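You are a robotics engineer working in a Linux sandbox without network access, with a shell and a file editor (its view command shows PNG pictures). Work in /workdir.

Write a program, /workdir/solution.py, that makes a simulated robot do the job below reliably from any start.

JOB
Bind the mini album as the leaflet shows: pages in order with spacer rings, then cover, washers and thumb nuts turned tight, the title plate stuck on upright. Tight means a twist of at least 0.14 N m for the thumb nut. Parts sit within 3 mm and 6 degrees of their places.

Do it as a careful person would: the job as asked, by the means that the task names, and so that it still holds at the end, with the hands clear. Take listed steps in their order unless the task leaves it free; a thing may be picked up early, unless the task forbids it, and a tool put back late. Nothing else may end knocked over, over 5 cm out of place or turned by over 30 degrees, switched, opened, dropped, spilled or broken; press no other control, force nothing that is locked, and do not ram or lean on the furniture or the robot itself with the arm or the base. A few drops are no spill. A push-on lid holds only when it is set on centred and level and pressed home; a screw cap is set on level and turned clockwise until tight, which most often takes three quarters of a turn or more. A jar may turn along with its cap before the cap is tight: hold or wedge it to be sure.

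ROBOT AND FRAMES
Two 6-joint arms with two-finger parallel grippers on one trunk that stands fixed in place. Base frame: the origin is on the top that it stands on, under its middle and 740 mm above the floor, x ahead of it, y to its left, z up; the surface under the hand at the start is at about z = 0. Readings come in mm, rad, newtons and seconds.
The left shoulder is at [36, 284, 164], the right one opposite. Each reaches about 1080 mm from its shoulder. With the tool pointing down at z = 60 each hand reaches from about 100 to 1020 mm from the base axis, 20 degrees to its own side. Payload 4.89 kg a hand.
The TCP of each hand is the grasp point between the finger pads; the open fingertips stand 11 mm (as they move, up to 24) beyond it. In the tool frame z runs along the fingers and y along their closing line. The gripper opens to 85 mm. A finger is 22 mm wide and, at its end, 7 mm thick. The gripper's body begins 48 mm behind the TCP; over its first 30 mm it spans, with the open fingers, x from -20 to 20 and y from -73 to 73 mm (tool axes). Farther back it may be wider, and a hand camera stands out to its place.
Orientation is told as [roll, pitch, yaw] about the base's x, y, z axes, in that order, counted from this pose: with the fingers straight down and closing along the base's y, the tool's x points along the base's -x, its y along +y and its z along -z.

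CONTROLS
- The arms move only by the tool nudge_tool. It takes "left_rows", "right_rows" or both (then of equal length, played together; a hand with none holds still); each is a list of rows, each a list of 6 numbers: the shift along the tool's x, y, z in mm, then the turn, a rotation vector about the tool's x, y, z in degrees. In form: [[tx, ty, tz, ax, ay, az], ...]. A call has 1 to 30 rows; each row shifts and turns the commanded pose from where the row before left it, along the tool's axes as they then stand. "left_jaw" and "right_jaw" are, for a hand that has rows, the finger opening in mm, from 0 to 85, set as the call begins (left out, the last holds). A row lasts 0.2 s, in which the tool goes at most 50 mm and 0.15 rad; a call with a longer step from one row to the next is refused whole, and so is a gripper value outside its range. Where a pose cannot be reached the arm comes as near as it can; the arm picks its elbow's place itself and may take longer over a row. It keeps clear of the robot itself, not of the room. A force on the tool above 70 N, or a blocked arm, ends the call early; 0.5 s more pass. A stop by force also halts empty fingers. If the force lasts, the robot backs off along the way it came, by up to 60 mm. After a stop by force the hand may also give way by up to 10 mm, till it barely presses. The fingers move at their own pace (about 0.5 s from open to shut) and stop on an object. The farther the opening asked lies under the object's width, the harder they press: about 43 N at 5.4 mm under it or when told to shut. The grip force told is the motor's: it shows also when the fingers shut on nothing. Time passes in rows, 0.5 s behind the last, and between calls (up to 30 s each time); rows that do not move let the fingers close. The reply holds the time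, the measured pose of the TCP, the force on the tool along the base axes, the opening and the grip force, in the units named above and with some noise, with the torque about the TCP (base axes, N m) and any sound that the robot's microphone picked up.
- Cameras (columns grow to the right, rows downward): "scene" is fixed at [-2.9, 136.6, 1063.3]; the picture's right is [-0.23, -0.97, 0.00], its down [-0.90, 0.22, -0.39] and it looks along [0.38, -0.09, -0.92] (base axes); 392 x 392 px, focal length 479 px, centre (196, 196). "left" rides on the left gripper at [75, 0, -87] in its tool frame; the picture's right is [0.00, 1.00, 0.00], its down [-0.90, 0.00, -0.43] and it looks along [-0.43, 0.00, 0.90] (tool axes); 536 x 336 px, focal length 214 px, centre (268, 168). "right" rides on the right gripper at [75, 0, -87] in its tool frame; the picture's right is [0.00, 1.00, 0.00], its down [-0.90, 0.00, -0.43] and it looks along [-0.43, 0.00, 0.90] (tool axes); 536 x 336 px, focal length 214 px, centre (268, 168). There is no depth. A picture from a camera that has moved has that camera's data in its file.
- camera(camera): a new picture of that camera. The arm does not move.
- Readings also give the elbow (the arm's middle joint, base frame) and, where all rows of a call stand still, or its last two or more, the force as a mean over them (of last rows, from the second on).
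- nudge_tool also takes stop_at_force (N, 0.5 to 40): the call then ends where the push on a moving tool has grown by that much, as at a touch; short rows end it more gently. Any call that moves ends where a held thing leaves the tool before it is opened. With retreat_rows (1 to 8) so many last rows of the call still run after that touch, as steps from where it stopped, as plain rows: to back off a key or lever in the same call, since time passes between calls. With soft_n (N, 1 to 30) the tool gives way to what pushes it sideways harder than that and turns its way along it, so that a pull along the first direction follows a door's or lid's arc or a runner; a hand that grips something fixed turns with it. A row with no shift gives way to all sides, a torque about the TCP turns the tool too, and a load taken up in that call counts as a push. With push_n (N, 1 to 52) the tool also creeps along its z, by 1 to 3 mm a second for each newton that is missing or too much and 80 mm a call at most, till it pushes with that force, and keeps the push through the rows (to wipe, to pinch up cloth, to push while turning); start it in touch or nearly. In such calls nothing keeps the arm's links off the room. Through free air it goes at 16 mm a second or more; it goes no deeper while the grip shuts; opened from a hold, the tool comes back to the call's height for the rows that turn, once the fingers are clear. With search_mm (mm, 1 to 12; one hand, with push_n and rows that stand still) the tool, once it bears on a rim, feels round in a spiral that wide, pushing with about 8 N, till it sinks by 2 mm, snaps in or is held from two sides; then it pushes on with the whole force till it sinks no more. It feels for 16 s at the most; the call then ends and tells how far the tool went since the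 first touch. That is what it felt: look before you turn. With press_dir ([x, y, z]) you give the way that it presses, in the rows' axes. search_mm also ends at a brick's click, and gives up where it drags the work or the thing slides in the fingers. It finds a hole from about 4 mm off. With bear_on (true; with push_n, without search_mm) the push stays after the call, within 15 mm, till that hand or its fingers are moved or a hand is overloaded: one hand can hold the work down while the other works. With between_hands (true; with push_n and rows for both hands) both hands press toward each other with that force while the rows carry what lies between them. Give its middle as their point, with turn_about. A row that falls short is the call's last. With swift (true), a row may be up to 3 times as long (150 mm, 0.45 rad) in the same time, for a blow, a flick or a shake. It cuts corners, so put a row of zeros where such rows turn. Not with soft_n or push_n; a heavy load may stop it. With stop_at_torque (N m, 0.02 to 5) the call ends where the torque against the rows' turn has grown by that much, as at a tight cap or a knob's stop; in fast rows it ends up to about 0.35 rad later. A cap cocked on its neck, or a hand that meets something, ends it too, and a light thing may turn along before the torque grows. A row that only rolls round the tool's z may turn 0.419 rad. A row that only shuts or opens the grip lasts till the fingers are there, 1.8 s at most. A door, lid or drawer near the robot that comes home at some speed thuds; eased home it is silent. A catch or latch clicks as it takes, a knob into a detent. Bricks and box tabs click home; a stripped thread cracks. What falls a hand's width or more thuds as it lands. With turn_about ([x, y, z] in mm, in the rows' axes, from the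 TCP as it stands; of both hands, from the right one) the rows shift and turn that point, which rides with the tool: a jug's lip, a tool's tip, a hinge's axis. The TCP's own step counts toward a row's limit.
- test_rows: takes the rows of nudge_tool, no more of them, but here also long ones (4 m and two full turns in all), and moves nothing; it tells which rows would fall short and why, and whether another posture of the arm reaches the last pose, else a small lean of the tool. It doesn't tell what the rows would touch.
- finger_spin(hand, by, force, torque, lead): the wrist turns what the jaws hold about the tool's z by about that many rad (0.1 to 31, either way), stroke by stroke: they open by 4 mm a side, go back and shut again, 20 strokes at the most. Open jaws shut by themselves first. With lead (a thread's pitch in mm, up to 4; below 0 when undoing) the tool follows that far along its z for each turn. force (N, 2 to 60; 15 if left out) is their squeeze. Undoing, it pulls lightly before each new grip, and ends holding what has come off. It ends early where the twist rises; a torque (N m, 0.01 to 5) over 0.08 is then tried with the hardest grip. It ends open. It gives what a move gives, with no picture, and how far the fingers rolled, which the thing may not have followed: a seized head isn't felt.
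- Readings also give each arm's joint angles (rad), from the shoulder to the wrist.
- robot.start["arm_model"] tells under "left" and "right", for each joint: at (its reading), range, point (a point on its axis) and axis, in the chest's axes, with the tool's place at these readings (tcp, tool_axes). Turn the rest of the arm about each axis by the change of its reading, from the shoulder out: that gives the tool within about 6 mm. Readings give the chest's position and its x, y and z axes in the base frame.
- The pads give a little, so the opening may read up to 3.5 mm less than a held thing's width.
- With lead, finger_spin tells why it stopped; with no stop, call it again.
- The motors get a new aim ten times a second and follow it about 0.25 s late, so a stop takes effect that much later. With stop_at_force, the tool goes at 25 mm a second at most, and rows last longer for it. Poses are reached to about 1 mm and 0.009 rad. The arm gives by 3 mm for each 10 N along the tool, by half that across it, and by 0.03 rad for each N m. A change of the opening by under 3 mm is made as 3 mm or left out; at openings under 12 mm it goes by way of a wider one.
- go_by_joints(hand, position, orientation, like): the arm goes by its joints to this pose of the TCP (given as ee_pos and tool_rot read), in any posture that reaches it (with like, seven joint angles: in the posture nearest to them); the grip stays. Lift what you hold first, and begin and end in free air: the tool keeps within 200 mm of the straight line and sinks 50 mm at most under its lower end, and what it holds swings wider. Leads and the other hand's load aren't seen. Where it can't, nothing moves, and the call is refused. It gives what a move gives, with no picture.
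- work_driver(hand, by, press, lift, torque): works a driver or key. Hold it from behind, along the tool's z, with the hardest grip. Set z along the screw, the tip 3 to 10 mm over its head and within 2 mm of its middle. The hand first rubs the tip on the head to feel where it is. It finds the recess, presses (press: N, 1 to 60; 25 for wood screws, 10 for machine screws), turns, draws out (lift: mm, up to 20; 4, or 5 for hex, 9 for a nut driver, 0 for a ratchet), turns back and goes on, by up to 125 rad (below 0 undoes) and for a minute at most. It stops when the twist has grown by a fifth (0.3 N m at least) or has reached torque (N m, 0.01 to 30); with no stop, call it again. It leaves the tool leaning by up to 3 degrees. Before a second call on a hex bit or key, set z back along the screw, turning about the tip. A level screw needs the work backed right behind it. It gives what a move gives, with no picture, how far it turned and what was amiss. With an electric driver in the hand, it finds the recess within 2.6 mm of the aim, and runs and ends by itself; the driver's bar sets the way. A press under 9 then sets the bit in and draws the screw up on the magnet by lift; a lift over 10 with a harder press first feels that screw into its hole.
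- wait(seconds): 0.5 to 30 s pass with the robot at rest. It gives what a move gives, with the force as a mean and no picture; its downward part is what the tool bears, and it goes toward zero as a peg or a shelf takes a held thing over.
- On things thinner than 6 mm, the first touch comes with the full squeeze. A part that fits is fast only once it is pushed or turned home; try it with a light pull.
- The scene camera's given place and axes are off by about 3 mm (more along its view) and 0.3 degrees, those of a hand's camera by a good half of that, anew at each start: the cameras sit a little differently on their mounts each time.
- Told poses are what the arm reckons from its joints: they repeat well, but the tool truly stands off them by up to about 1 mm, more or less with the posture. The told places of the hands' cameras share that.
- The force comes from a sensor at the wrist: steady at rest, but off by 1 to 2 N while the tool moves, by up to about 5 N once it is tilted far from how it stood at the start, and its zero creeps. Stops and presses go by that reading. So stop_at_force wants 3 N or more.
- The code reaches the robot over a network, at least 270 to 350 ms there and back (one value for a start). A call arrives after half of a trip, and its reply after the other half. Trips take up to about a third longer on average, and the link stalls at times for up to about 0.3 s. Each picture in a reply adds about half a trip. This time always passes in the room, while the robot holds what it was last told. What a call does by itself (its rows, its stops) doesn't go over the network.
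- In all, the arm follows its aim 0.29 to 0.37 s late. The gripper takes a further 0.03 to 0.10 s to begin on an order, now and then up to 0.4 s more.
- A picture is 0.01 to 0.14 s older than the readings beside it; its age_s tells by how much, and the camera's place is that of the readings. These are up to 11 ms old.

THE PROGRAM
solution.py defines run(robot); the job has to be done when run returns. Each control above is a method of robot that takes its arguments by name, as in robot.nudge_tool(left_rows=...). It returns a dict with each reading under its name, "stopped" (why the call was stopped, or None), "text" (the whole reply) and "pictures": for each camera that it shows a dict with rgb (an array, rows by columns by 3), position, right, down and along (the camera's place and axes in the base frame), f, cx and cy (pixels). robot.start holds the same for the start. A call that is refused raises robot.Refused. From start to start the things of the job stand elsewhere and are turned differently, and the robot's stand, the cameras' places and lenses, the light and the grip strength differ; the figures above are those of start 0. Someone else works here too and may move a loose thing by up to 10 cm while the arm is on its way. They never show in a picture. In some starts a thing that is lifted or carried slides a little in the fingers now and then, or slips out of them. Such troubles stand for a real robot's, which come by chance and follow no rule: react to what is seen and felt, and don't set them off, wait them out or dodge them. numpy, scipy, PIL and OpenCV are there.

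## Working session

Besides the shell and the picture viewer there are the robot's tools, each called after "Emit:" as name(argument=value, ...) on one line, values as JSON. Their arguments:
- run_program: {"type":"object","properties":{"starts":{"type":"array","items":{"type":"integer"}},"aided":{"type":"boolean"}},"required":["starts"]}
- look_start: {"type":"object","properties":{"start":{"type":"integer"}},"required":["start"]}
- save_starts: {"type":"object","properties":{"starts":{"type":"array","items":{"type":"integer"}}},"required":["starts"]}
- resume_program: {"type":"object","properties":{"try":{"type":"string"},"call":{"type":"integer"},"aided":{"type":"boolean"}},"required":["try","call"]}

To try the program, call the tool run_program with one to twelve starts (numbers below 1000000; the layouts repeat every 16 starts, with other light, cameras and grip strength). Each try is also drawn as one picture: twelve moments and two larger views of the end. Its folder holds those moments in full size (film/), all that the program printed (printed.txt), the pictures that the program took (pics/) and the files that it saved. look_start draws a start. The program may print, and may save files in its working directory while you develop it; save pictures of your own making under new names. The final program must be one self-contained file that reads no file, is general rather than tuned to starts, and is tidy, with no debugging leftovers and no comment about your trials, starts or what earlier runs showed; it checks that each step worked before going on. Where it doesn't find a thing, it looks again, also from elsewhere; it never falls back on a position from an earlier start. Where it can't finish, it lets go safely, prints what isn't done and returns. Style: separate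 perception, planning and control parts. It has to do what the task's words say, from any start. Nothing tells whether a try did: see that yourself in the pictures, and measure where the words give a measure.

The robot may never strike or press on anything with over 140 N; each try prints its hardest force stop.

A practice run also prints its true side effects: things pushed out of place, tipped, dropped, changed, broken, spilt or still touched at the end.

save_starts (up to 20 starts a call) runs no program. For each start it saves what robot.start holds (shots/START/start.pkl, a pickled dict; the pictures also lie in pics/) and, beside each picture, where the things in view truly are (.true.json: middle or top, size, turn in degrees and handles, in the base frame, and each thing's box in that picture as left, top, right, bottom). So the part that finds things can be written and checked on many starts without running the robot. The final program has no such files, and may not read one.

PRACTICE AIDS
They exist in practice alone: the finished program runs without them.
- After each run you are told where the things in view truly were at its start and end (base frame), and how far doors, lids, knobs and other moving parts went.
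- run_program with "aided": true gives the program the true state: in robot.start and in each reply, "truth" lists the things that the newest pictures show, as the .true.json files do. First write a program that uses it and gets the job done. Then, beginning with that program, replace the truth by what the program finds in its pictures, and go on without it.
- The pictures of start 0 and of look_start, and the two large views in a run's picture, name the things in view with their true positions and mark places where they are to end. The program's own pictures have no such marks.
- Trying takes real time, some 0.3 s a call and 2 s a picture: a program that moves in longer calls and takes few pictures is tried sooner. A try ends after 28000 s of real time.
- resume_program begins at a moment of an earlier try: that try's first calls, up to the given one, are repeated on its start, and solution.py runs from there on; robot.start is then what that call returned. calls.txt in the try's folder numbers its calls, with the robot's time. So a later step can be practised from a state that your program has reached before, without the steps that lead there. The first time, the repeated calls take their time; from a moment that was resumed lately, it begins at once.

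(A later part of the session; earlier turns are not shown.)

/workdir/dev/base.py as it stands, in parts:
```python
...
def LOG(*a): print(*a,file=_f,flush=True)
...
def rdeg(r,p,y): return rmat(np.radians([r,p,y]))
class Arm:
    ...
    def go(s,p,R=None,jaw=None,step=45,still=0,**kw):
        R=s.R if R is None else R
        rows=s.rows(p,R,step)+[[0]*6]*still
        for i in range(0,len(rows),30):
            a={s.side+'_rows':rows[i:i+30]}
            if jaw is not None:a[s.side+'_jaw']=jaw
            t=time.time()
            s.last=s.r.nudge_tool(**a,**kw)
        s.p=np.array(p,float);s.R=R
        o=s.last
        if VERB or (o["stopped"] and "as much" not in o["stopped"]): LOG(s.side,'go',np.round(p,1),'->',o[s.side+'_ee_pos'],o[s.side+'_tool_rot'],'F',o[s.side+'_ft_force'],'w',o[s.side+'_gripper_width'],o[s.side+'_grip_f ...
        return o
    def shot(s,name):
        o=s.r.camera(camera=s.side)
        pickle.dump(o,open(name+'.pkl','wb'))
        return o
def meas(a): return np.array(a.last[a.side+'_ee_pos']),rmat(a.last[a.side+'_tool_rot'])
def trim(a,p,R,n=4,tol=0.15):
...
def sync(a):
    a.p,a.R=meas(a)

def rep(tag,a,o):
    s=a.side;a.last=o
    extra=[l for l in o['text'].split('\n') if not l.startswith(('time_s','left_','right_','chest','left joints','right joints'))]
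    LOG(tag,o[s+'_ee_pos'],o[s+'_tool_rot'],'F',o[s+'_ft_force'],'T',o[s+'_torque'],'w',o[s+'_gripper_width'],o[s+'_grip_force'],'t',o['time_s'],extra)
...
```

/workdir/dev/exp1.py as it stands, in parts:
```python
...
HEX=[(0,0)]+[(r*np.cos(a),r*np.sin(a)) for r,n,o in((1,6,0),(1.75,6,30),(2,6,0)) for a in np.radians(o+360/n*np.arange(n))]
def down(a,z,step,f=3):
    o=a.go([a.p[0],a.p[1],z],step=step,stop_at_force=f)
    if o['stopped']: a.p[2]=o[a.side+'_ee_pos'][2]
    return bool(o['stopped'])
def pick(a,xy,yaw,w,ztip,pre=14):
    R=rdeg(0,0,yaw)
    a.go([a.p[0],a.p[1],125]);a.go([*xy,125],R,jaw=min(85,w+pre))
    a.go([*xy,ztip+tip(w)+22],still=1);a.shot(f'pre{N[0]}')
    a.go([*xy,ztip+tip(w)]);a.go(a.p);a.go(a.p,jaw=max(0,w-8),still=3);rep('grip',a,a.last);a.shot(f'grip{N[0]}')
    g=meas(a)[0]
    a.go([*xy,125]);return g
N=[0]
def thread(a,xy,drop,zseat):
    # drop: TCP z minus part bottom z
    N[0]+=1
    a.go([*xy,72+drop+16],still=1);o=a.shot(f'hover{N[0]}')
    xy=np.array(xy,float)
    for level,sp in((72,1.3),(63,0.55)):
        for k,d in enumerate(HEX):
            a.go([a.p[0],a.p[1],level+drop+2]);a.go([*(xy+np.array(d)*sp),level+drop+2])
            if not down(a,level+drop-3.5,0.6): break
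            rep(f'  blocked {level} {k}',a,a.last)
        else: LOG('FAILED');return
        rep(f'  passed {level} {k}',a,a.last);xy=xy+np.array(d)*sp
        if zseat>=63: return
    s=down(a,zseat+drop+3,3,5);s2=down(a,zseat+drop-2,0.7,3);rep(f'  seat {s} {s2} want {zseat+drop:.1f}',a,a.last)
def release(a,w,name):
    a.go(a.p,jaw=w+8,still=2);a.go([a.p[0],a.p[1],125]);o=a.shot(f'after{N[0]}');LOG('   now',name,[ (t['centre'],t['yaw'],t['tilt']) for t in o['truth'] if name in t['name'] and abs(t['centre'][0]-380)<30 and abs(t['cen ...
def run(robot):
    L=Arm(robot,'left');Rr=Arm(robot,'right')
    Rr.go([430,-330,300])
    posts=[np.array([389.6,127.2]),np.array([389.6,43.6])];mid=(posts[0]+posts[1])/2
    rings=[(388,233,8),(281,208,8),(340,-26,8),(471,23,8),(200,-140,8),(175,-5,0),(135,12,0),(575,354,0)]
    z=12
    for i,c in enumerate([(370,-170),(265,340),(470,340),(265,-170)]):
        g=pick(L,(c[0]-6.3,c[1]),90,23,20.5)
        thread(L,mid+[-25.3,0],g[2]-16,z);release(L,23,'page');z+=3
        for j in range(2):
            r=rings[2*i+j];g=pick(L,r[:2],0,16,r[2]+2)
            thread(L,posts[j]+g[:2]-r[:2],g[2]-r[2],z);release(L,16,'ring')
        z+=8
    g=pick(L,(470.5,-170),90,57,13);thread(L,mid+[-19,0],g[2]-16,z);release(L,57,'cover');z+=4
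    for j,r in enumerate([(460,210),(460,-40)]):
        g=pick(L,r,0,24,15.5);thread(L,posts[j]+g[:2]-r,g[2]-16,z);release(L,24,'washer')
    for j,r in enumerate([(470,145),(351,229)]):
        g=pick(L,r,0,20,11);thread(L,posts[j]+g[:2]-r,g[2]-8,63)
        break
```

Emit:
run_program(starts=[0], aided=true)

```text
start 0: the program ran to its end; ended at 644 s after 420 calls; force stops 0; side effects: none; picture: runs/007_start0/film.png
truly, at the start (base frame, mm): album page middle [370.0, -170.0, 21.0], turned -90.0 degrees; spacer ring middle [471.0, 23.0, 12.0], turned -134.0 degrees; spacer ring middle [281.0, 208.0, 12.0], turned 68.0 degrees; album page middle [265.0, 340.0, 21.0], turned -90.0 degrees; spacer ring middle [175.0, -5.0, 4.0], turned -117.0 degrees; spacer ring middle [135.0, 12.0, 4.0], turned -107.0 degrees; album page middle [470.0, 340.0, 21.0], turned -90.0 degrees; spacer ring middle [388.0, 233.0, 12.0], turned 178.0 degrees; spacer ring middle [340.0, -26.0, 12.0], turned -156.0 degrees; album page middle [265.0, -170.0, 21.0], turned -90.0 degrees; spacer ring middle [575.0, 354.0, 4.0], turned -108.0 degrees; spacer ring middle [200.0, -140.0, 12.0], turned -157.0 degrees; album front cover middle [471.0, -170.0, 18.0], turned -90.0 degrees; title plate middle [370.0, 340.0, 19.0], turned -90.0 degrees; flower washer middle [460.0, 210.0, 18.0], turned -90.0 degrees; flower washer middle [460.0, -40.0, 18.0], turned -90.0 degrees
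truly, at the end (base frame, mm): album page middle [370.0, 86.0, 17.0], turned -90.0 degrees; spacer ring middle [471.0, 23.0, 12.0], turned -134.0 degrees; spacer ring middle [390.0, 43.0, 19.0], turned 67.0 degrees; album page middle [265.0, 340.0, 21.0], turned -90.0 degrees; spacer ring middle [175.0, -5.0, 4.0], turned -117.0 degrees; spacer ring middle [135.0, 12.0, 4.0], turned -107.0 degrees; album page middle [470.0, 340.0, 21.0], turned -90.0 degrees; spacer ring middle [390.0, 127.0, 19.0], turned 179.0 degrees; spacer ring middle [340.0, -26.0, 12.0], turned -156.0 degrees; album page middle [265.0, -170.0, 21.0], turned -90.0 degrees; spacer ring middle [575.0, 354.0, 4.0], turned -108.0 degrees; spacer ring middle [200.0, -140.0, 12.0], turned -157.0 degrees; album front cover middle [471.0, -170.0, 18.0], turned -90.0 degrees; title plate middle [370.0, 340.0, 19.0], turned -90.0 degrees; flower washer middle [460.0, 210.0, 18.0], turned -90.0 degrees; flower washer middle [460.0, -40.0, 18.0], turned -90.0 degrees
```

```bash
cd /workdir; sed -e "s/\[.stopped in row.*//" runs/007_start0/log.txt | cut -c1-170 | head -120
```

```text
grip [363.7, -169.9, 44.6] [0.002, 0.0, 1.569] F [0.0, -0.2, 0.8] T [0.03, 0.0, 0.0] w 24.1 34.9 t 12.7 []
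  passed 72 0 [364.4, 85.5, 96.4] [0.002, 0.0, 1.569] F [-0.1, 0.0, 0.7] T [0.01, -0.01, 0.01] w 24.1 34.4 t 22.7 []
  blocked 63 0 [364.5, 85.4, 91.7] [0.002, 0.0, 1.569] F [-0.3, -0.3, 1.6] T [0.05, -0.02, 0.0] w 24.1 35.2 t 27.1 
  passed 63 1 [365.1, 85.2, 87.9] [0.002, 0.0, 1.569] F [0.4, -0.2, 0.5] T [0.02, 0.06, -0.01] w 24.1 34.8 t 32.3 []
  seat False True want 40.6 [365.1, 85.7, 40.4] [0.002, 0.0, 1.569] F [0.2, -0.2, 1.4] T [0.05, 0.04, -0.01] w 24.1 34.8 t 38.4 
   now page [([370.0, 86.0, 17.0], -90.0, 0)]
grip [387.9, 233.1, 34.8] [-0.002, -0.002, 0.0] F [0.0, -0.5, 0.7] T [0.1, 0.02, 0.0] w 15.7 30.3 t 52.9 []
  passed 72 0 [389.2, 127.6, 95.2] [-0.002, -0.002, 0.0] F [0.1, -0.4, 0.9] T [0.06, 0.02, 0.0] w 15.7 29.9 t 62.4 []
  blocked 63 0 [389.5, 127.5, 89.9] [-0.002, -0.002, 0.0] F [0.4, -0.6, 1.6] T [0.07, 0.07, -0.01] w 15.7 30.5 t 66.9 
  blocked 63 1 [390.3, 127.2, 89.9] [-0.002, -0.002, 0.0] F [0.3, -0.5, 1.2] T [0.06, 0.04, 0.0] w 15.7 29.8 t 71.6 
  blocked 63 2 [389.6, 128.2, 89.8] [-0.002, -0.002, 0.0] F [0.2, -0.2, 1.0] T [0.01, 0.04, -0.01] w 15.7 29.6 t 76.2 
  blocked 63 3 [389.7, 128.1, 89.9] [-0.002, -0.002, 0.0] F [0.3, -0.5, 1.1] T [0.04, 0.04, -0.01] w 15.7 29.7 t 80.8 
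  blocked 63 4 [389.5, 128.0, 89.8] [-0.002, -0.002, 0.0] F [0.1, -0.1, 1.1] T [0.0, 0.04, 0.01] w 15.7 30.2 t 85.4 
  blocked 63 5 [389.5, 127.1, 89.9] [-0.002, -0.002, 0.0] F [0.5, 0.0, 0.3] T [0.02, 0.07, 0.0] w 15.7 30.0 t 89.7 
  blocked 63 6 [389.6, 127.2, 89.8] [-0.002, -0.002, 0.0] F [0.2, -0.2, 0.8] T [0.03, 0.03, -0.01] w 15.7 30.2 t 94.3 
  blocked 63 7 [390.8, 128.0, 89.9] [-0.002, -0.002, 0.0] F [0.2, -0.3, 0.8] T [0.05, 0.04, -0.01] w 15.7 30.1 t 99.0 
  blocked 63 8 [389.9, 128.5, 89.8] [-0.002, -0.002, 0.0] F [0.3, -0.5, 1.0] T [0.03, 0.07, -0.01] w 15.7 30.0 t 103.6 
  blocked 63 9 [389.3, 128.2, 89.9] [-0.002, -0.002, 0.0] F [0.2, -0.5, 0.9] T [0.08, 0.05, -0.01] w 15.7 29.1 t 108.3 
  blocked 63 10 [389.0, 127.2, 89.9] [-0.002, -0.002, 0.0] F [0.2, -0.2, 0.9] T [0.02, 0.05, -0.01] w 15.7 29.9 t 112.9 
  blocked 63 11 [390.0, 127.0, 90.0] [-0.002, -0.002, 0.0] F [-0.1, -0.2, 0.7] T [0.03, 0.0, -0.02] w 15.7 29.7 t 117.1 
  blocked 63 12 [390.4, 127.6, 90.1] [-0.002, -0.002, 0.0] F [0.6, -0.4, 0.7] T [0.06, 0.08, 0.0] w 15.7 30.8 t 121.4 
  blocked 63 13 [390.8, 127.5, 89.9] [-0.002, -0.002, 0.0] F [-0.3, 0.1, 0.8] T [0.0, 0.03, -0.02] w 15.7 29.6 t 125.5 
  blocked 63 14 [390.2, 128.5, 90.2] [-0.002, -0.002, 0.0] F [-0.2, -1.0, 0.7] T [0.07, 0.0, -0.01] w 15.7 29.8 t 129.9 
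  blocked 63 15 [389.5, 128.6, 90.0] [-0.002, -0.002, 0.0] F [0.1, -1.3, 0.5] T [0.06, 0.04, -0.01] w 15.7 29.7 t 134.2 
  blocked 63 16 [388.6, 127.7, 90.0] [-0.002, -0.002, 0.0] F [0.3, -0.3, 0.7] T [0.05, 0.05, 0.0] w 15.7 29.7 t 138.8 
  blocked 63 17 [389.3, 126.6, 89.9] [-0.002, -0.002, 0.0] F [0.2, -0.2, 0.7] T [0.04, 0.04, -0.01] w 15.7 30.0 t 143.1 
  passed 63 18 [390.2, 127.1, 86.1] [-0.002, -0.002, 0.0] F [0.0, -0.4, 0.4] T [0.07, 0.01, 0.0] w 15.7 29.5 t 148.4 []
  seat False True want 41.8 [390.4, 126.9, 41.3] [-0.002, -0.002, 0.0] F [0.4, -0.3, 1.0] T [0.06, 0.03, 0.0] w 15.7 29.6 t 154.7 
   now ring [([390.0, 127.0, 19.0], 178.0, 0)]
grip [280.0, 208.1, 35.0] [-0.002, -0.002, 0.0] F [0.0, 0.0, 0.8] T [0.01, 0.0, 0.0] w 16.1 29.7 t 167.2 []
  passed 72 0 [388.6, 43.8, 95.5] [-0.002, -0.002, 0.0] F [0.2, -0.1, 0.7] T [0.03, 0.03, 0.01] w 16.1 29.2 t 177.0 []
  blocked 63 0 [388.6, 43.9, 89.9] [-0.002, -0.002, 0.0] F [0.2, -0.1, 0.9] T [0.05, 0.04, 0.0] w 16.1 29.4 t 181.3 
  blocked 63 1 [389.2, 43.5, 89.9] [-0.002, -0.002, 0.0] F [-0.3, -0.3, 0.5] T [0.05, 0.01, -0.01] w 16.1 29.6 t 185.9 
  blocked 63 2 [388.8, 44.3, 90.0] [-0.002, -0.002, 0.0] F [0.0, -0.2, 1.0] T [0.05, 0.01, -0.01] w 16.1 29.8 t 190.6 
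  blocked 63 3 [388.3, 44.0, 89.9] [-0.002, -0.002, 0.0] F [0.3, -0.3, 1.1] T [0.06, 0.05, -0.01] w 16.1 29.7 t 195.2 
  blocked 63 4 [388.4, 44.1, 89.9] [-0.002, -0.002, 0.0] F [0.0, 0.0, 0.9] T [0.02, 0.01, -0.02] w 15.7 29.5 t 199.6 
  blocked 63 5 [388.0, 43.4, 90.1] [-0.002, -0.002, 0.0] F [0.0, -0.3, 1.1] T [0.07, 0.02, 0.0] w 15.7 29.6 t 204.3 
  passed 63 6 [388.9, 43.0, 86.4] [-0.002, -0.002, 0.0] F [0.0, -0.1, 0.9] T [0.05, 0.02, 0.0] w 15.7 29.8 t 209.5 []
  seat False True want 42.0 [389.3, 43.1, 41.4] [-0.002, -0.002, 0.0] F [0.0, -0.2, 0.9] T [0.03, -0.01, -0.01] w 15.7 28.9 t 215.5 
   now ring [([390.0, 43.0, 19.0], 67.0, 0), ([390.0, 127.0, 19.0], 179.0, 0)]
grip [258.4, 340.1, 62.1] [0.002, 0.002, 1.567] F [0.1, -0.1, 0.8] T [0.02, 0.03, 0.0] w 14.3 0.1 t 230.2 []
  passed 72 0 [363.8, 85.1, 132.3] [0.0, 0.002, 1.567] F [-0.1, -0.4, 0.8] T [0.09, 0.0, 0.0] w 14.3 0.0 t 240.3 []
  passed 63 0 [363.8, 85.3, 122.5] [0.002, 0.002, 1.567] F [0.1, -0.1, 0.8] T [0.04, 0.02, -0.01] w 14.3 0.0 t 245.6 []
  seat False False want 69.1 [363.6, 85.3, 84.4] [0.002, 0.002, 1.567] F [0.0, -0.2, 0.9] T [0.05, 0.0, -0.01] w 14.3 0.0 t 251.4 []
   now page [([370.0, 86.0, 17.0], -90.0, 0)]
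grip [339.3, -26.2, 52.1] [0.002, 0.002, 0.0] F [0.1, -0.2, 0.5] T [0.05, 0.02, -0.01] w 8.8 0.0 t 266.0 []
  passed 72 0 [388.3, 126.6, 129.9] [0.002, 0.002, 0.0] F [-0.2, -0.4, 0.7] T [0.05, -0.01, 0.0] w 8.8 0.0 t 275.9 []
  passed 63 0 [388.0, 126.7, 119.7] [0.002, 0.002, 0.0] F [0.2, 0.0, 0.6] T [0.01, 0.03, 0.0] w 8.8 0.0 t 281.2 []
  seat False False want 70.1 [387.8, 126.6, 84.4] [0.002, 0.002, 0.0] F [0.0, 0.0, 0.8] T [0.01, 0.02, 0.0] w 8.8 0.0 t 286.9 []
   now ring [([390.0, 43.0, 19.0], 67.0, 0), ([390.0, 127.0, 19.0], 179.0, 0)]
grip [470.5, 22.4, 51.3] [0.002, 0.002, 0.0] F [0.5, -0.6, 0.5] T [0.08, 0.08, 0.0] w 8.0 0.1 t 299.5 []
  passed 72 0 [388.8, 42.5, 128.2] [0.002, 0.002, 0.0] F [0.0, -0.2, 0.7] T [0.04, 0.01, 0.0] w 8.0 0.1 t 308.8 []
  passed 63 0 [388.5, 42.5, 118.7] [0.002, 0.002, 0.0] F [-0.1, -0.2, 0.7] T [0.05, -0.01, 0.0] w 8.0 0.0 t 314.0 []
  seat False False want 69.3 [389.2, 42.5, 83.2] [0.002, 0.002, 0.0] F [-0.1, -0.1, 0.7] T [0.03, 0.0, 0.0] w 8.0 0.1 t 319.7 []
   now ring [([390.0, 43.0, 19.0], 67.0, 0), ([390.0, 127.0, 19.0], 179.0, 0)]
grip [463.1, 340.0, 60.3] [-0.002, 0.004, 1.567] F [0.2, -0.3, 0.8] T [0.06, 0.05, -0.01] w 14.7 0.2 t 334.3 []
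  passed 72 0 [364.0, 85.5, 128.2] [-0.001, 0.004, 1.566] F [0.0, -0.1, 0.8] T [0.01, 0.01, 0.01] w 14.7 0.0 t 344.5 []
  passed 63 0 [363.6, 85.5, 118.3] [-0.001, 0.004, 1.566] F [0.1, -0.4, 0.5] T [0.07, 0.02, 0.0] w 14.7 0.0 t 349.7 []
  seat False False want 78.3 [364.1, 85.1, 91.2] [-0.003, 0.004, 1.566] F [-0.2, -0.4, 0.5] T [0.08, -0.02, 0.0] w 14.7 0.2 t 354.9 []
   now page [([370.0, 86.0, 17.0], -90.0, 0)]
grip [199.6, -140.5, 49.6] [0.002, -0.004, 0.003] F [0.0, -0.2, 0.9] T [0.05, 0.01, 0.0] w 8.0 0.1 t 369.4 []
  passed 72 0 [388.5, 126.0, 125.4] [0.002, -0.004, 0.003] F [0.1, -0.2, 0.6] T [0.05, 0.03, 0.01] w 8.0 0.0 t 379.8 []
  passed 63 0 [388.9, 125.9, 115.3] [0.002, -0.004, 0.003] F [0.3, 0.0, 0.6] T [0.02, 0.05, 0.01] w 8.0 0.0 t 385.1 []
  seat False False want 78.6 [389.0, 125.8, 91.1] [0.002, -0.004, 0.003] F [0.1, -0.3, 0.6] T [0.05, 0.02, 0.0] w 8.0 0.0 t 390.0 []
   now ring [([390.0, 43.0, 19.0], 67.0, 0), ([390.0, 127.0, 19.0], 179.0, 0)]
grip [174.6, -5.5, 40.9] [0.002, -0.003, 0.003] F [0.0, -0.2, 0.8] T [0.04, 0.0, 0.01] w 8.0 0.0 t 403.2 []
  passed 72 0 [388.5, 42.8, 123.5] [0.001, -0.003, 0.003] F [0.2, -0.2, 0.6] T [0.04, 0.03, -0.01] w 8.0 0.0 t 413.0 []
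  passed 63 0 [388.7, 42.7, 113.9] [0.001, -0.003, 0.003] F [0.0, 0.1, 0.8] T [0.0, 0.01, 0.02] w 8.0 0.0 t 418.3 []
  seat False False want 77.9 [388.7, 42.7, 89.5] [0.001, -0.003, 0.003] F [0.2, -0.1, 0.9] T [0.03, 0.04, 0.01] w 8.0 0.1 t 423.2 []
   now ring [([390.0, 43.0, 19.0], 67.0, 0), ([390.0, 127.0, 19.0], 179.0, 0)]
grip [258.3, -170.5, 58.3] [0.0, -0.002, 1.571] F [0.0, -0.3, 0.9] T [0.06, 0.03, 0.01] w 14.7 0.1 t 437.7 []
  passed 72 0 [363.9, 85.3, 124.4] [0.0, -0.002, 1.571] F [0.2, 0.0, 1.2] T [0.02, 0.03, 0.0] w 14.7 0.0 t 447.8 []
  passed 63 0 [363.8, 85.3, 114.4] [0.0, -0.002, 1.571] F [0.1, 0.1, 0.8] T [0.01, 0.02, 0.0] w 14.7 0.0 t 453.1 []
  seat False False want 87.3 [364.0, 85.0, 98.3] [0.0, -0.002, 1.571] F [-0.1, -0.4, 0.8] T [0.07, -0.01, 0.0] w 14.7 0.2 t 457.3 []
   now page [([370.0, 86.0, 17.0], -90.0, 0)]
grip [134.6, 11.9, 39.2] [0.0, -0.002, 0.0] F [0.3, -0.1, 1.0] T [0.02, 0.04, 0.0] w 8.0 0.0 t 471.7 []
  passed 72 0 [388.8, 126.5, 120.2] [0.0, -0.002, 0.0] F [0.3, -0.4, 0.4] T [0.06, 0.04, 0.0] w 8.0 0.0 t 481.9 []
  passed 63 0 [389.2, 125.9, 110.5] [0.0, -0.002, 0.0] F [0.1, -0.3, 0.6] T [0.04, 0.02, 0.0] w 8.0 0.0 t 487.2 []
  seat False False want 87.2 [388.7, 126.2, 97.6] [0.0, -0.002, 0.0] F [0.2, -0.3, 0.8] T [0.06, 0.04, 0.0] w 8.0 0.1 t 491.2 []
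   now ring [([390.0, 43.0, 19.0], 67.0, 0), ([390.0, 127.0, 19.0], 179.0, 0)]
grip [574.1, 353.1, 39.0] [0.0, 0.003, 0.0] F [-0.1, 0.1, 0.7] T [-0.01, -0.02, 0.0] w 8.0 0.0 t 504.4 []
  passed 72 0 [387.9, 42.3, 118.5] [0.0, 0.003, 0.0] F [0.1, 0.0, 0.5] T [0.02, 0.01, 0.0] w 8.0 0.1 t 515.1 []
  passed 63 0 [388.1, 42.1, 109.4] [0.0, 0.003, 0.0] F [-0.1, -0.4, 0.5] T [0.06, -0.03, -0.01] w 8.0 0.1 t 520.3 []
  seat False False want 87.0 [388.1, 42.1, 96.3] [0.0, 0.003, 0.0] F [0.0, -0.2, 0.6] T [0.05, -0.02, 0.0] w 8.0 0.0 t 524.4 []
   now ring [([390.0, 43.0, 19.0], 67.0, 0), ([390.0, 127.0, 19.0], 179.0, 0)]
grip [470.0, -170.8, 44.0] [0.0, -0.002, 1.566] F [0.3, -0.1, 0.8] T [0.03, 0.03, 0.0] w 49.3 0.0 t 539.1 []
  passed 72 0 [370.1, 84.5, 107.2] [0.0, -0.003, 1.566] F [0.1, -0.2, 0.6] T [0.04, 0.0, 0.0] w 49.3 0.0 t 549.4 []
  passed 63 0 [370.4, 84.5, 97.5] [0.0, -0.002, 1.566] F [0.0, 0.0, 0.8] T [0.03, 0.01, 0.0] w 49.3 0.0 t 554.6 []
  seat False False want 84.0 [369.9, 84.5, 92.8] [0.0, -0.003, 1.566] F [0.0, -0.2, 0.9] T [0.04, 0.0, 0.02] w 49.3 0.1 t 558.3 []
   now cover []
grip [459.3, 209.4, 50.0] [0.0, 0.0, 0.0] F [0.0, -0.1, 0.8] T [0.03, -0.01, 0.0] w 16.4 0.1 t 572.9 []
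  passed 72 0 [388.3, 126.0, 111.9] [0.0, 0.0, 0.0] F [-0.2, 0.0, 0.8] T [0.02, -0.02, 0.0] w 16.4 0.2 t 582.2 []
  passed 63 0 [388.1, 125.8, 102.4] [0.0, 0.0, 0.0] F [0.0, -0.3, 0.7] T [0.05, 0.0, 0.0] w 16.4 0.0 t 587.5 []
  seat False False want 94.0 [388.1, 125.7, 101.8] [0.0, 0.0, 0.0] F [0.2, -0.3, 0.3] T [0.07, 0.02, 0.0] w 16.4 0.1 t 591.4 []
   now washer []
grip [459.2, -40.7, 49.3] [0.0, 0.0, 0.0] F [0.3, 0.1, 0.7] T [0.0, 0.06, 0.0] w 16.4 0.1 t 604.0 []
  passed 72 0 [388.0, 42.5, 110.8] [0.0, 0.0, 0.0] F [0.4, -0.1, 0.8] T [0.03, 0.05, 0.01] w 16.4 0.1 t 613.3 []
  passed 63 0 [388.3, 42.3, 101.6] [0.0, 0.0, 0.0] F [0.2, -0.1, 0.7] T [0.01, 0.02, -0.01] w 16.4 0.1 t 618.6 []
  seat False False want 93.3 [388.2, 42.5, 100.1] [0.0, 0.0, 0.0] F [-0.1, -0.3, 0.4] T [0.05, -0.01, 0.01] w 16.4 0.2 t 622.5 []
   now washer []
grip [469.4, 144.2, 44.3] [0.0, 0.0, 0.0] F [0.0, -0.1, 0.7] T [0.01, 0.0, -0.01] w 10.5 0.0 t 635.0 []
  passed 72 0 [388.7, 125.9, 113.3] [0.0, 0.0, 0.0] F [0.2, 0.0, 0.7] T [0.02, 0.02, -0.01] w 10.5 0.1 t 644.0 []
```

```bash
cd /workdir; python3 - <<'EOF'
s=open('dev/base.py').read()
s=s.replace("        o=s.last\n","""        o=s.last
        mp,mR=meas(s);e=mp-s.p;er=Rot.from_matrix(mR@s.R.T).as_rotvec()
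        if o['stopped'] and 'as much' in o['stopped']: s.p[2]=mp[2]
        elif o['stopped'] or np.abs(e).max()>1.5 or np.abs(er).max()>0.012:
            LOG('RESYNC',s.p,e.round(1),er.round(3),[l for l in o['text'].split('\\n') if not l.startswith(('time_s','left_','right_','chest','left joints','right joints'))]);s.p,s.R=mp,mR
        elif np.abs(o[s.side+'_ft_force']).max()<2: s.p=s.p+0.2*e;s.R=Rot.from_rotvec(0.2*er).as_matrix()@s.R
""",1)
open('dev/base.py','w').write(s)
s=open('dev/exp1.py').read()
s=s[:s.index('def run(')]
s+='''
def trial(L,R,xy,drop,mode):
    L.go([*xy,72+drop+3],R);L.go([*xy,72+drop+2],R)
    if down(L,72+drop-3.5,0.6): rep('TIP',L,L.last);L.go([L.p[0],L.p[1],72+drop+3],R);return
    L.go([L.p[0],L.p[1],63+drop+2],R)
    if not down(L,63+drop-3.5,0.6): rep('direct',L,L.last)
    else:
        rep('step',L,L.last)
        if mode=='search':
            o=L.r.nudge_tool(left_rows=[[0]*6]*2,push_n=4,search_mm=2);rep('  search',L,o);sync(L)
        else:
            for k in range(2):
                t=np.arange(31);rad=np.minimum(t/30*(1.0+0.5*k),(30-t)/2);P=np.c_[rad*np.cos(t*0.8),rad*np.sin(t*0.8)]
                rows=[[*map(float,d),0,0,0,0] for d in np.diff(P,axis=0)]
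                o=L.r.nudge_tool(left_rows=rows,push_n=2.5);rep('  wiggle',L,o);sync(L)
                if L.p[2]<63+drop-3:break
    L.go([L.p[0],L.p[1],72+drop+3],step=10)
def run(robot):
    L=Arm(robot,'left');Rr=Arm(robot,'right')
    posts=[np.array([389.6,127.2]),np.array([389.6,43.6])];mid=(posts[0]+posts[1])/2
    rng=np.random.default_rng(1)
    g=pick(L,(265-6.3,340),90,23,20.5);L.go([364,85,125])
    for k in range(10): trial(L,rdeg(0,0,90+rng.normal()*0.3),mid+[-25,0]+rng.normal(size=2)*0.4,g[2]-16,['search','wiggle'][k%2])
    L.go([L.p[0],L.p[1],125]);L.go([g[0],g[1],125]);L.go(g+[0,0,0.5]);L.go(L.p,jaw=40,still=2)
    r=(388,233,8);g=pick(L,r[:2],0,16,r[2]+2)
    for k in range(12): trial(L,rdeg(0,0,0),posts[0]+[0.4,0]+rng.normal(size=2)*0.4,g[2]-8,['search','wiggle'][k%2])
'''
open('dev/exp2.py','w').write(s)
EOF
cat dev/base.py dev/exp2.py > solution.py
```

```text
(no output)
```

Emit:
run_program(starts=[0], aided=true)

```text
start 0: the program ran to its end; ended at 324 s after 160 calls; force stops 0; side effects: al ring20 is still touched; picture: runs/008_start0/film.png
truly, at the start (base frame, mm): album page middle [370.0, -170.0, 21.0], turned -90.0 degrees; spacer ring middle [471.0, 23.0, 12.0], turned -134.0 degrees; spacer ring middle [281.0, 208.0, 12.0], turned 68.0 degrees; album page middle [265.0, 340.0, 21.0], turned -90.0 degrees; spacer ring middle [175.0, -5.0, 4.0], turned -117.0 degrees; spacer ring middle [135.0, 12.0, 4.0], turned -107.0 degrees; album page middle [470.0, 340.0, 21.0], turned -90.0 degrees; spacer ring middle [388.0, 233.0, 12.0], turned 178.0 degrees; spacer ring middle [340.0, -26.0, 12.0], turned -156.0 degrees; album page middle [265.0, -170.0, 21.0], turned -90.0 degrees; spacer ring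 middle [575.0, 354.0, 4.0], turned -108.0 degrees; spacer ring middle [200.0, -140.0, 12.0], turned -157.0 degrees; album front cover middle [471.0, -170.0, 18.0], turned -90.0 degrees; title plate middle [370.0, 340.0, 19.0], turned -90.0 degrees; flower washer middle [460.0, 210.0, 18.0], turned -90.0 degrees; flower washer middle [460.0, -40.0, 18.0], turned -90.0 degrees
truly, at the end (base frame, mm): album page middle [370.0, -170.0, 21.0], turned -90.0 degrees; spacer ring middle [471.0, 23.0, 12.0], turned -134.0 degrees; spacer ring middle [281.0, 208.0, 12.0], turned 68.0 degrees; album page middle [265.0, 340.0, 21.0], turned -90.0 degrees; spacer ring middle [175.0, -5.0, 4.0], turned -117.0 degrees; spacer ring middle [135.0, 12.0, 4.0], turned -107.0 degrees; album page middle [470.0, 340.0, 21.0], turned -90.0 degrees; spacer ring middle [390.0, 127.0, 78.0], turned 178.0 degrees; spacer ring middle [340.0, -26.0, 12.0], turned -156.0 degrees; album page middle [265.0, -170.0, 21.0], turned -90.0 degrees; spacer ring middle [200.0, -140.0, 12.0], turned -157.0 degrees; album front cover middle [471.0, -170.0, 18.0], turned -90.0 degrees; title plate middle [370.0, 340.0, 19.0], turned -90.0 degrees; flower washer middle [460.0, 210.0, 18.0], turned -90.0 degrees; flower washer middle [460.0, -40.0, 18.0], turned -90.0 degrees; thumb nut middle [470.0, 145.0, 14.0], turned -90.0 degrees
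```

```bash
cd /workdir; sed -e "s/.stopped in row [0-9]* (left hand): the force.*//" -e "s/the left tool went since the first touch//" -e "s/stopped in row . (left hand): it sank.*/SANK/" -e 's/ T \[[^]]*\]//' runs/008_start0/log.txt | cut -c1-330 | head -120
```

```text
RESYNC [258.7  340.    44.65] [-0.1  0.4 18. ] [-0.002 -0.002 -0.001] ["left hand out of reach, approached as far as the arm can: row 1 (row 1: the arm would meet the robot's body; short by 18.0 mm and 0.0 rad)"]
grip [258.4, 340.4, 62.6] [-0.002, 0.002, 1.569] F [0.0, -0.1, 0.9] w 14.7 0.0 t 11.6 []
direct [365.8, 85.1, 106.4] [0.007, 0.0, 1.569] F [-0.1, -0.2, 0.8] w 14.7 0.0 t 25.2 []
direct [364.8, 85.4, 105.9] [-0.001, 0.002, 1.56] F [0.5, 0.0, 1.0] w 14.7 0.1 t 35.9 []
direct [364.6, 85.7, 106.7] [-0.002, 0.002, 1.569] F [0.2, -0.3, 1.0] w 14.7 0.0 t 46.6 []
direct [364.7, 85.5, 105.9] [-0.002, 0.002, 1.576] F [0.2, -0.1, 0.8] w 14.7 0.0 t 57.3 []
direct [364.3, 85.9, 105.3] [-0.002, 0.002, 1.567] F [0.3, 0.0, 0.7] w 14.7 0.1 t 67.8 []
direct [364.8, 85.0, 106.2] [0.0, 0.0, 1.576] F [0.3, -0.1, 0.6] w 14.7 0.0 t 78.6 []
direct [364.7, 85.2, 106.1] [0.0, 0.0, 1.567] F [0.4, -0.1, 0.7] w 14.7 0.0 t 89.4 []
direct [365.3, 86.1, 106.2] [0.0, 0.0, 1.567] F [0.1, 0.0, 0.3] w 14.7 0.1 t 100.1 []
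direct [363.1, 85.3, 106.2] [0.0, 0.0, 1.559] F [0.2, -0.2, 0.8] w 14.7 0.2 t 110.8 []
direct [364.6, 85.9, 106.2] [0.0, 0.0, 1.568] F [0.6, -0.2, 0.5] w 14.7 0.0 t 121.5 []
grip [387.9, 233.1, 34.3] [0.0, 0.003, 0.002] F [0.0, -0.1, 0.8] w 15.7 30.8 t 140.7 []
step [390.5, 126.9, 89.6] [0.0, 0.0, 0.002] F [0.4, -0.4, 0.8] w 15.7 31.5 t 151.2 [
  search [390.8, 127.2, 39.9] [0.0, 0.0, 0.002] F [-0.1, -0.4, 0.6] w 15.7 30.9 t 160.8 [': [0.1, 0.5, -49.7]']
step [390.3, 127.8, 89.6] [0.0, 0.0, -0.007] F [0.0, -0.3, 1.2] w 15.7 30.9 t 171.7 [
  wiggle [389.7, 128.0, 76.1] [0.0, 0.0, 0.002] F [0.1, -0.9, 0.3] w 15.7 31.1 t 178.6 []
step [390.5, 127.6, 89.7] [0.0, 0.0, 0.002] F [0.1, -0.4, 1.3] w 15.7 30.8 t 188.9 [
  search [390.7, 126.5, 38.5] [0.0, 0.0, 0.002] F [0.1, 0.0, 1.7] w 15.7 31.6 t 198.5 [': [-0.1, -1.4, -51.2]']
direct [389.9, 126.3, 85.8] [0.0, 0.0, -0.007] F [-0.1, -0.1, 0.8] w 15.7 31.3 t 210.1 []
step [389.9, 127.1, 89.7] [0.0, 0.0, 0.002] F [0.0, -0.4, 1.5] w 15.7 30.5 t 219.9 [
  search [390.1, 127.0, 38.5] [0.0, 0.0, 0.002] F [-0.5, -0.1, 3.1] w 15.7 31.0 t 229.5 [': [0.2, -0.2, -51.3]']
step [389.7, 127.1, 89.8] [0.0, 0.0, -0.007] F [0.4, -0.2, 1.0] w 15.7 30.8 t 239.9 [
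  wiggle [389.3, 126.9, 78.7] [0.0, 0.0, 0.002] F [0.6, -0.1, 0.4] w 15.7 30.6 t 246.9 []
direct [389.5, 127.2, 85.8] [0.0, 0.0, -0.007] F [-0.1, 0.3, 0.7] w 15.7 30.9 t 257.6 []
direct [390.4, 127.6, 85.5] [0.0, 0.0, 0.001] F [0.3, -0.2, 0.9] w 15.7 30.9 t 268.3 []
step [390.0, 126.7, 89.7] [0.0, 0.0, 0.001] F [-0.3, -0.1, 0.9] w 15.7 30.5 t 278.0 [
  search [390.6, 127.3, 38.9] [0.0, 0.0, 0.001] F [0.0, -0.5, 0.6] w 15.7 31.1 t 287.8 [': [0.6, 0.6, -50.6]']
direct [390.1, 127.9, 85.6] [0.0, 0.0, -0.007] F [0.2, -0.2, 0.7] w 15.7 30.5 t 299.4 []
TIP [389.8, 126.9, 96.8] [0.0, 0.0, 0.002] F [0.0, -0.3, 0.3] w 15.7 30.8 t 305.6 [
step [390.5, 126.6, 89.7] [0.0, 0.0, 0.002] F [-0.1, -0.3, 1.5] w 15.7 30.9 t 315.5 [
  wiggle [390.6, 126.6, 78.4] [0.0, 0.0, 0.002] F [0.1, 0.1, 0.6] w 15.7 30.8 t 322.4 []
```

```bash
cd /workdir; python3 - <<'EOF'
s=open('dev/exp1.py').read()
a=s.index('def thread');b=s.index('def release')
s=s[:a]+'''def wiggle(a,amp):
    t=np.arange(21);rad=np.minimum(t/18*amp,(20-t)/2);P=np.c_[rad*np.cos(t*0.9),rad*np.sin(t*0.9)]
    o=a.r.nudge_tool(**{a.side+'_rows':[[*map(float,d),0,0,0,0] for d in np.diff(P,axis=0)]},push_n=2.5);rep('  wiggle',a,o);a.p[2]=o[a.side+'_ee_pos'][2]
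def thread(a,xy,drop,zseat):
    N[0]+=1
    a.go([*xy,72+drop+16],still=1);o=a.shot(f'hover{N[0]}')
    xy=np.array(xy,float);level=72
    for k,d in enumerate(HEX):
        a.go([a.p[0],a.p[1],level+drop+2]);a.go([*(xy+np.array(d)*1.4),level+drop+2])
        if not down(a,level+drop-3.5,0.6): break
        rep(f'  blocked {level} {k}',a,a.last)
    else: LOG('FAILED');raise SystemExit
    if zseat>=63: rep('  on',a,a.last);return
    a.go([a.p[0],a.p[1],63+drop+2])
    if down(a,63+drop-3.5,0.6):
        rep('  step',a,a.last)
        for amp in (0.8,1.2,1.5):
            if a.p[2]<63+drop-2: break
            wiggle(a,amp)
    s=a.p[2]>zseat+drop+3 and down(a,zseat+drop+3,3,5);s2=down(a,zseat+drop-2,0.7,3);rep(f'  seat {s} {s2} want {zseat+drop:.1f}',a,a.last)
'''+s[b:]
s=s.replace("""        g=pick(L,(c[0]-6.3,c[1]),90,23,20.5)
        thread(L,mid+[-25.3,0],g[2]-16,z);release(L,23,'page');z+=3""","""        A=L
        if i==1: L.go([520,400,300]);A=Rr;Rr.go([400,-100,125],rdeg(0,0,0))
        g=pick(A,(c[0]-6.3,c[1]),90,24,20.5)
        thread(A,mid+[-25.0,0],g[2]-16,z);release(A,24,'page');z+=3
        if i==1: Rr.go([430,-300,300],rdeg(0,0,0))""")
s=s.replace("        break\n","        return\n") if s.endswith("        break\n") and False else s
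open('dev/exp1.py','w').write(s)
EOF
cat dev/base.py dev/exp1.py > solution.py
```

```text
(no output)
```

Emit:
run_program(starts=[0], aided=true)

```text
start 0: the program ran to its end; ended at 595 s after 359 calls; force stops 0; side effects: al nut0 is still touched; picture: runs/009_start0/film.png
truly, at the start (base frame, mm): album page middle [370.0, -170.0, 21.0], turned -90.0 degrees; spacer ring middle [471.0, 23.0, 12.0], turned -134.0 degrees; spacer ring middle [281.0, 208.0, 12.0], turned 68.0 degrees; album page middle [265.0, 340.0, 21.0], turned -90.0 degrees; spacer ring middle [175.0, -5.0, 4.0], turned -117.0 degrees; spacer ring middle [135.0, 12.0, 4.0], turned -107.0 degrees; album page middle [470.0, 340.0, 21.0], turned -90.0 degrees; spacer ring middle [388.0, 233.0, 12.0], turned 178.0 degrees; spacer ring middle [340.0, -26.0, 12.0], turned -156.0 degrees; album page middle [265.0, -170.0, 21.0], turned -90.0 degrees; spacer ring middle [575.0, 354.0, 4.0], turned -108.0 degrees; spacer ring middle [200.0, -140.0, 12.0], turned -157.0 degrees; album front cover middle [471.0, -170.0, 18.0], turned -90.0 degrees; title plate middle [370.0, 340.0, 19.0], turned -90.0 degrees; flower washer middle [460.0, 210.0, 18.0], turned -90.0 degrees; flower washer middle [460.0, -40.0, 18.0], turned -90.0 degrees
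truly, at the end (base frame, mm): album page middle [370.0, 86.0, 17.0], turned -90.0 degrees; spacer ring middle [253.0, 118.0, 12.0], turned 61.0 degrees; album page middle [369.0, 86.0, 28.0], turned -90.0 degrees; album page middle [370.0, 85.0, 39.0], turned -90.0 degrees; album page middle [369.0, 86.0, 50.0], turned -90.0 degrees; album front cover middle [370.0, 86.0, 57.0], turned -90.0 degrees; title plate middle [370.0, 340.0, 19.0], turned -90.0 degrees; flower washer middle [390.0, 128.0, 60.0], turned -90.0 degrees; flower washer middle [390.0, 44.0, 60.0], turned -90.0 degrees; thumb nut middle [390.0, 127.0, 74.0], turned -90.0 degrees; thumb nut middle [347.0, 235.0, 14.0], turned -70.0 degrees; album back cover middle [370.0, 85.0, 40.0], turned -90.0 degrees; album project board middle [355.0, 85.0, 8.0], turned -90.0 degrees; album leaflet middle [621.0, 77.0, 133.0], turned -91.0 degrees; cotton napkin middle [354.0, -388.0, 23.0], its own corners [[360.0, -398.0, 1.0], [314.0, -485.0, 1.0], [379.0, -414.0, 1.0], [401.0, -266.0, 1.0]], 21% lying open
```

```bash
cd /workdir; cat > dev/lg.sh <<'EOF'
sed -e "s/.stopped in row [0-9]* ([a-z]* hand): the force.*//" -e "s/the left tool went since the first touch//" -e 's/ T \[[^]]*\]//' $1/log.txt | cut -c1-${2:-220}
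EOF
sh dev/lg.sh runs/009_start0 | grep -v "^grip" | cut -c1-130| head -100; tail -3 runs/009_start0/calls.txt
```

```text
  step [364.7, 85.4, 91.2] [0.002, 0.0, 1.569] F [0.0, -0.4, 1.5] w 24.1 42.0 t 26.4 [
  wiggle [364.2, 85.8, 88.7] [0.002, 0.0, 1.569] F [-0.1, -0.7, 0.9] w 24.1 41.9 t 31.3 []
  seat False True want 40.0 [364.4, 85.7, 39.9] [0.002, 0.0, 1.569] F [0.6, 0.0, 1.4] w 24.1 41.7 t 37.6 [
   now page [([369.0, 86.0, 17.0], -90.0, 0)]
  seat False True want 41.5 [389.4, 127.2, 41.0] [0.002, -0.003, 0.0] F [0.4, 0.0, 0.9] w 15.7 30.2 t 71.7 [
   now ring [([390.0, 127.0, 19.0], 178.0, 0)]
  seat False True want 41.5 [390.4, 43.2, 39.5] [0.0, 0.0, 0.0] F [0.0, 0.0, 1.2] w 7.7 0.0 t 105.5 [
   now ring [([390.0, 127.0, 19.0], 178.0, 0)]
  step [364.6, 85.5, 92.0] [0.002, -0.002, 1.573] F [-0.3, 0.7, 0.6] w 24.1 41.9 t 138.6 [
  wiggle [364.7, 85.7, 89.3] [0.003, -0.002, 1.571] F [-0.2, -0.2, 0.3] w 24.1 42.6 t 143.6 []
  seat False True want 51.5 [364.1, 85.3, 51.5] [0.003, -0.002, 1.573] F [0.2, 0.8, 1.3] w 24.1 41.8 t 149.7 [
   now page [([370.0, 86.0, 17.0], -90.0, 0), ([369.0, 86.0, 28.0], -90.0, 0)]
  seat False True want 52.3 [390.1, 126.9, 51.3] [0.0, 0.0, 0.0] F [0.1, -0.2, 0.5] w 15.7 31.2 t 187.6 [
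   now ring [([390.0, 127.0, 19.0], 178.0, 0), ([390.0, 127.0, 30.0], -156.0, 0)]
  step [389.8, 44.0, 89.8] [0.002, 0.002, 0.0] F [0.0, -0.2, 1.2] w 16.1 42.9 t 213.8 [
  wiggle [390.3, 43.9, 89.8] [0.002, 0.002, 0.0] F [-0.1, -0.5, 3.5] w 16.1 42.8 t 218.7 []
  wiggle [389.8, 44.1, 86.2] [0.002, 0.002, 0.0] F [0.4, -0.6, 0.4] w 16.1 43.0 t 223.7 []
  seat False False want 52.8 [390.1, 43.8, 50.9] [0.002, 0.002, 0.0] F [0.6, -0.3, 1.5] w 16.1 42.9 t 229.3 []
   now ring [([390.0, 44.0, 30.0], -110.0, 0), ([390.0, 127.0, 19.0], 178.0, 0), ([389.0, 128.0, 30.0], -155.0, 0)]
RESYNC [364.84352   85.412288  60.6     ] [ 0.5 -0.1  1.6] [ 0.001 -0.001 -0.   ] []
  seat False False want 62.6 [365.3, 85.3, 62.2] [-0.002, 0.0, 1.567] F [0.1, -0.4, 2.4] w 24.1 41.9 t 263.1 []
   now page [([370.0, 85.0, 17.0], -90.0, 0), ([370.0, 86.0, 28.0], -90.0, 0), ([370.0, 85.0, 39.0], -90.0, 0)]
RESYNC [390.08 126.88  95.3 ] [ 0.3 -0.3  1.6] [-0.001  0.001  0.001] []
  step [390.4, 126.7, 89.6] [-0.004, 0.002, 0.005] F [-0.1, 0.0, 1.7] w 15.7 29.1 t 291.6 [
  wiggle [390.8, 126.5, 86.8] [-0.004, 0.002, 0.005] F [0.0, -0.1, 0.3] w 15.7 29.5 t 296.5 []
  seat False False want 63.8 [390.4, 126.4, 62.7] [-0.004, 0.0, 0.005] F [-0.4, 0.0, 2.5] w 15.7 29.0 t 301.4 []
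   now ring [([390.0, 43.0, 30.0], -111.0, 0), ([390.0, 126.0, 19.0], 178.0, 0), ([390.0, 127.0, 30.0], -155.0, 0), ([390.0, 126.0
  blocked 72 0 [389.4, 44.1, 97.5] [0.005, 0.0, -0.003] F [0.0, 0.0, 1.2] w 15.7 32.1 t 324.5 [
  blocked 72 1 [390.6, 43.8, 97.0] [0.005, 0.0, -0.003] F [-0.4, -0.3, 0.6] w 15.7 31.4 t 329.6 [
  blocked 72 2 [390.3, 45.8, 97.2] [0.005, 0.0, -0.003] F [-0.2, -0.2, 1.0] w 15.7 32.6 t 334.7 [
  blocked 72 3 [389.1, 46.0, 97.5] [0.005, 0.0, -0.003] F [-0.1, -0.2, 1.0] w 15.7 31.9 t 339.8 [
  blocked 72 4 [388.4, 43.8, 97.5] [0.005, 0.0, -0.003] F [0.0, 0.1, 0.4] w 15.7 31.5 t 344.3 [
  blocked 72 5 [388.9, 42.8, 97.4] [0.005, 0.0, -0.003] F [0.0, -0.4, 1.1] w 15.7 32.4 t 349.3 [
  step [390.2, 43.6, 89.4] [0.005, 0.0, -0.003] F [-0.4, -0.6, 1.3] w 15.7 31.9 t 358.1 [
  wiggle [390.2, 43.5, 89.2] [0.005, 0.0, -0.003] F [0.0, -0.6, 0.3] w 15.7 31.9 t 363.1 []
  wiggle [389.9, 43.6, 76.5] [0.003, 0.0, -0.003] F [0.8, -0.9, 1.0] w 15.7 32.4 t 368.1 []
  seat False False want 63.4 [389.7, 43.5, 62.5] [0.005, 0.0, -0.003] F [0.3, -0.2, 0.6] w 15.7 32.0 t 372.4 []
   now ring [([390.0, 44.0, 30.0], -111.0, 0), ([389.0, 44.0, 41.0], -118.0, 0), ([390.0, 127.0, 19.0], 178.0, 0), ([390.0, 127.0,
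  step [364.8, 84.9, 92.3] [0.002, 0.004, 1.569] F [-0.2, -0.2, 1.6] w 24.1 41.8 t 400.5 [
  wiggle [364.0, 85.0, 88.5] [0.002, 0.002, 1.569] F [0.1, 0.3, 0.5] w 24.1 42.4 t 405.4 []
  seat False False want 74.1 [364.1, 85.0, 73.6] [0.002, 0.004, 1.569] F [0.2, 0.1, 0.7] w 24.1 42.2 t 409.7 []
   now page [([369.0, 85.0, 17.0], -90.0, 0), ([369.0, 85.0, 28.0], -90.0, 0), ([369.0, 85.0, 39.0], -90.0, 0), ([369.0, 85.0, 50.
  seat False True want 74.1 [389.8, 127.0, 73.0] [0.0, -0.004, 0.002] F [-0.1, -0.3, 0.8] w 16.1 30.3 t 442.7 [
   now ring [([389.0, 43.0, 30.0], -111.0, 0), ([389.0, 43.0, 41.0], -118.0, 0), ([390.0, 127.0, 52.0], -107.0, 0), ([389.0, 127.0
  step [388.7, 43.6, 89.5] [0.0, 0.002, 0.002] F [0.2, -0.2, 1.6] w 16.1 31.0 t 470.6 [
  wiggle [388.7, 43.4, 86.1] [0.0, 0.002, 0.002] F [0.6, -0.3, 0.6] w 16.1 31.2 t 475.5 []
  seat False False want 74.7 [388.6, 43.2, 73.3] [0.0, 0.002, 0.002] F [0.1, -0.1, 1.8] w 16.1 31.2 t 479.6 []
   now ring [([389.0, 44.0, 30.0], -111.0, 0), ([389.0, 44.0, 41.0], -118.0, 0), ([390.0, 127.0, 52.0], -107.0, 0), ([389.0, 127.0
  seat False False want 73.0 [370.2, 85.2, 71.9] [-0.002, -0.002, 1.564] F [0.1, -0.1, 3.3] w 56.7 41.8 t 512.0 []
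   now cover [([370.0, 85.0, 57.0], -90.0, 0)]
  seat False False want 83.2 [389.0, 127.6, 82.5] [-0.003, 0.0, 0.005] F [-0.1, 0.0, 3.3] w 24.1 41.8 t 541.5 []
   now washer [([390.0, 127.0, 60.0], -90.0, 0)]
  step [389.9, 43.4, 86.8] [0.0, 0.0, -0.003] F [-0.4, -0.1, 1.6] w 24.1 41.9 t 567.2 [
  wiggle [390.1, 43.6, 82.2] [-0.002, 0.0, -0.003] F [-0.3, -0.7, 2.8] w 24.1 42.3 t 572.1 []
  seat False False want 83.6 [389.7, 43.8, 82.1] [0.0, -0.002, -0.003] F [1.1, -0.7, 3.0] w 24.1 42.2 t 573.3 []
   now washer [([389.0, 128.0, 60.0], -90.0, 0), ([390.0, 44.0, 60.0], -90.0, 0)]
  on [389.9, 127.3, 95.2] [0.0, 0.0, -0.003] F [0.1, -0.1, 0.4] w 20.3 42.3 t 594.6 []
357 590.5 s nudge_tool
358 591.6 s nudge_tool
359 594.6 s nudge_tool
```

```bash
cd /workdir; grep -n "^grip" runs/009_start0/log.txt | cut -c1-150 | sed -n '3p;12,16p'; cat dev/base.py > solution.py; python3 - <<'EOF' >> solution.py
s=open('dev/exp1.py').read()
print(s[:s.index('def run(')])
print('''
def run(robot):
    L=Arm(robot,'left');Z=[[0]*6]
    def st(tag):
        o=L.shot(tag);LOG('   ',tag,[(t['centre'],t['yaw'],t['tilt']) for t in o['truth'] if 'nut' in t['name']])
    st('n0')
    s=down(L,80,0.6,4);rep(f'touch {s}',L,L.last);st('n1')
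    for k in range(5):
        o=robot.finger_spin(hand='left',by=31 if k else 6.28,force=15,torque=0.2,lead=0.8);rep('spin',L,o);st(f's{k}');LOG(o['text']) if k==0 else 0
        if o['stopped']: break
''')
EOF
```

```text
9:grip [281.1, 208.2, 34.5] [0.002, -0.004, 0.0] F [0.2, -0.2, 0.7] T [0.04, 0.04, 0.01] w 7.7 0.1 t 84.8 []
56:grip [574.8, 353.8, 26.7] [0.0, 0.002, 0.002] F [-0.1, -0.3, 0.7] T [0.07, -0.01, -0.01] w 16.1 30.7 t 456.0 []
61:grip [469.8, -170.1, 33.0] [-0.005, -0.004, 1.564] F [0.0, -0.3, 1.0] T [0.06, 0.0, -0.01] w 56.7 42.0 t 494.2 []
64:grip [459.5, 210.2, 39.2] [-0.002, 0.005, 0.005] F [0.0, -0.2, 0.9] T [0.04, -0.01, 0.0] w 24.1 42.1 t 526.6 []
67:grip [460.0, -40.1, 39.6] [-0.002, 0.0, -0.003] F [0.0, 0.1, 0.6] T [-0.01, -0.01, 0.0] w 24.1 42.4 t 554.1 []
72:grip [470.3, 145.5, 35.2] [0.0, 0.0, -0.003] F [0.3, -0.3, 0.5] T [0.06, 0.02, -0.02] w 20.3 43.1 t 585.5 []
```

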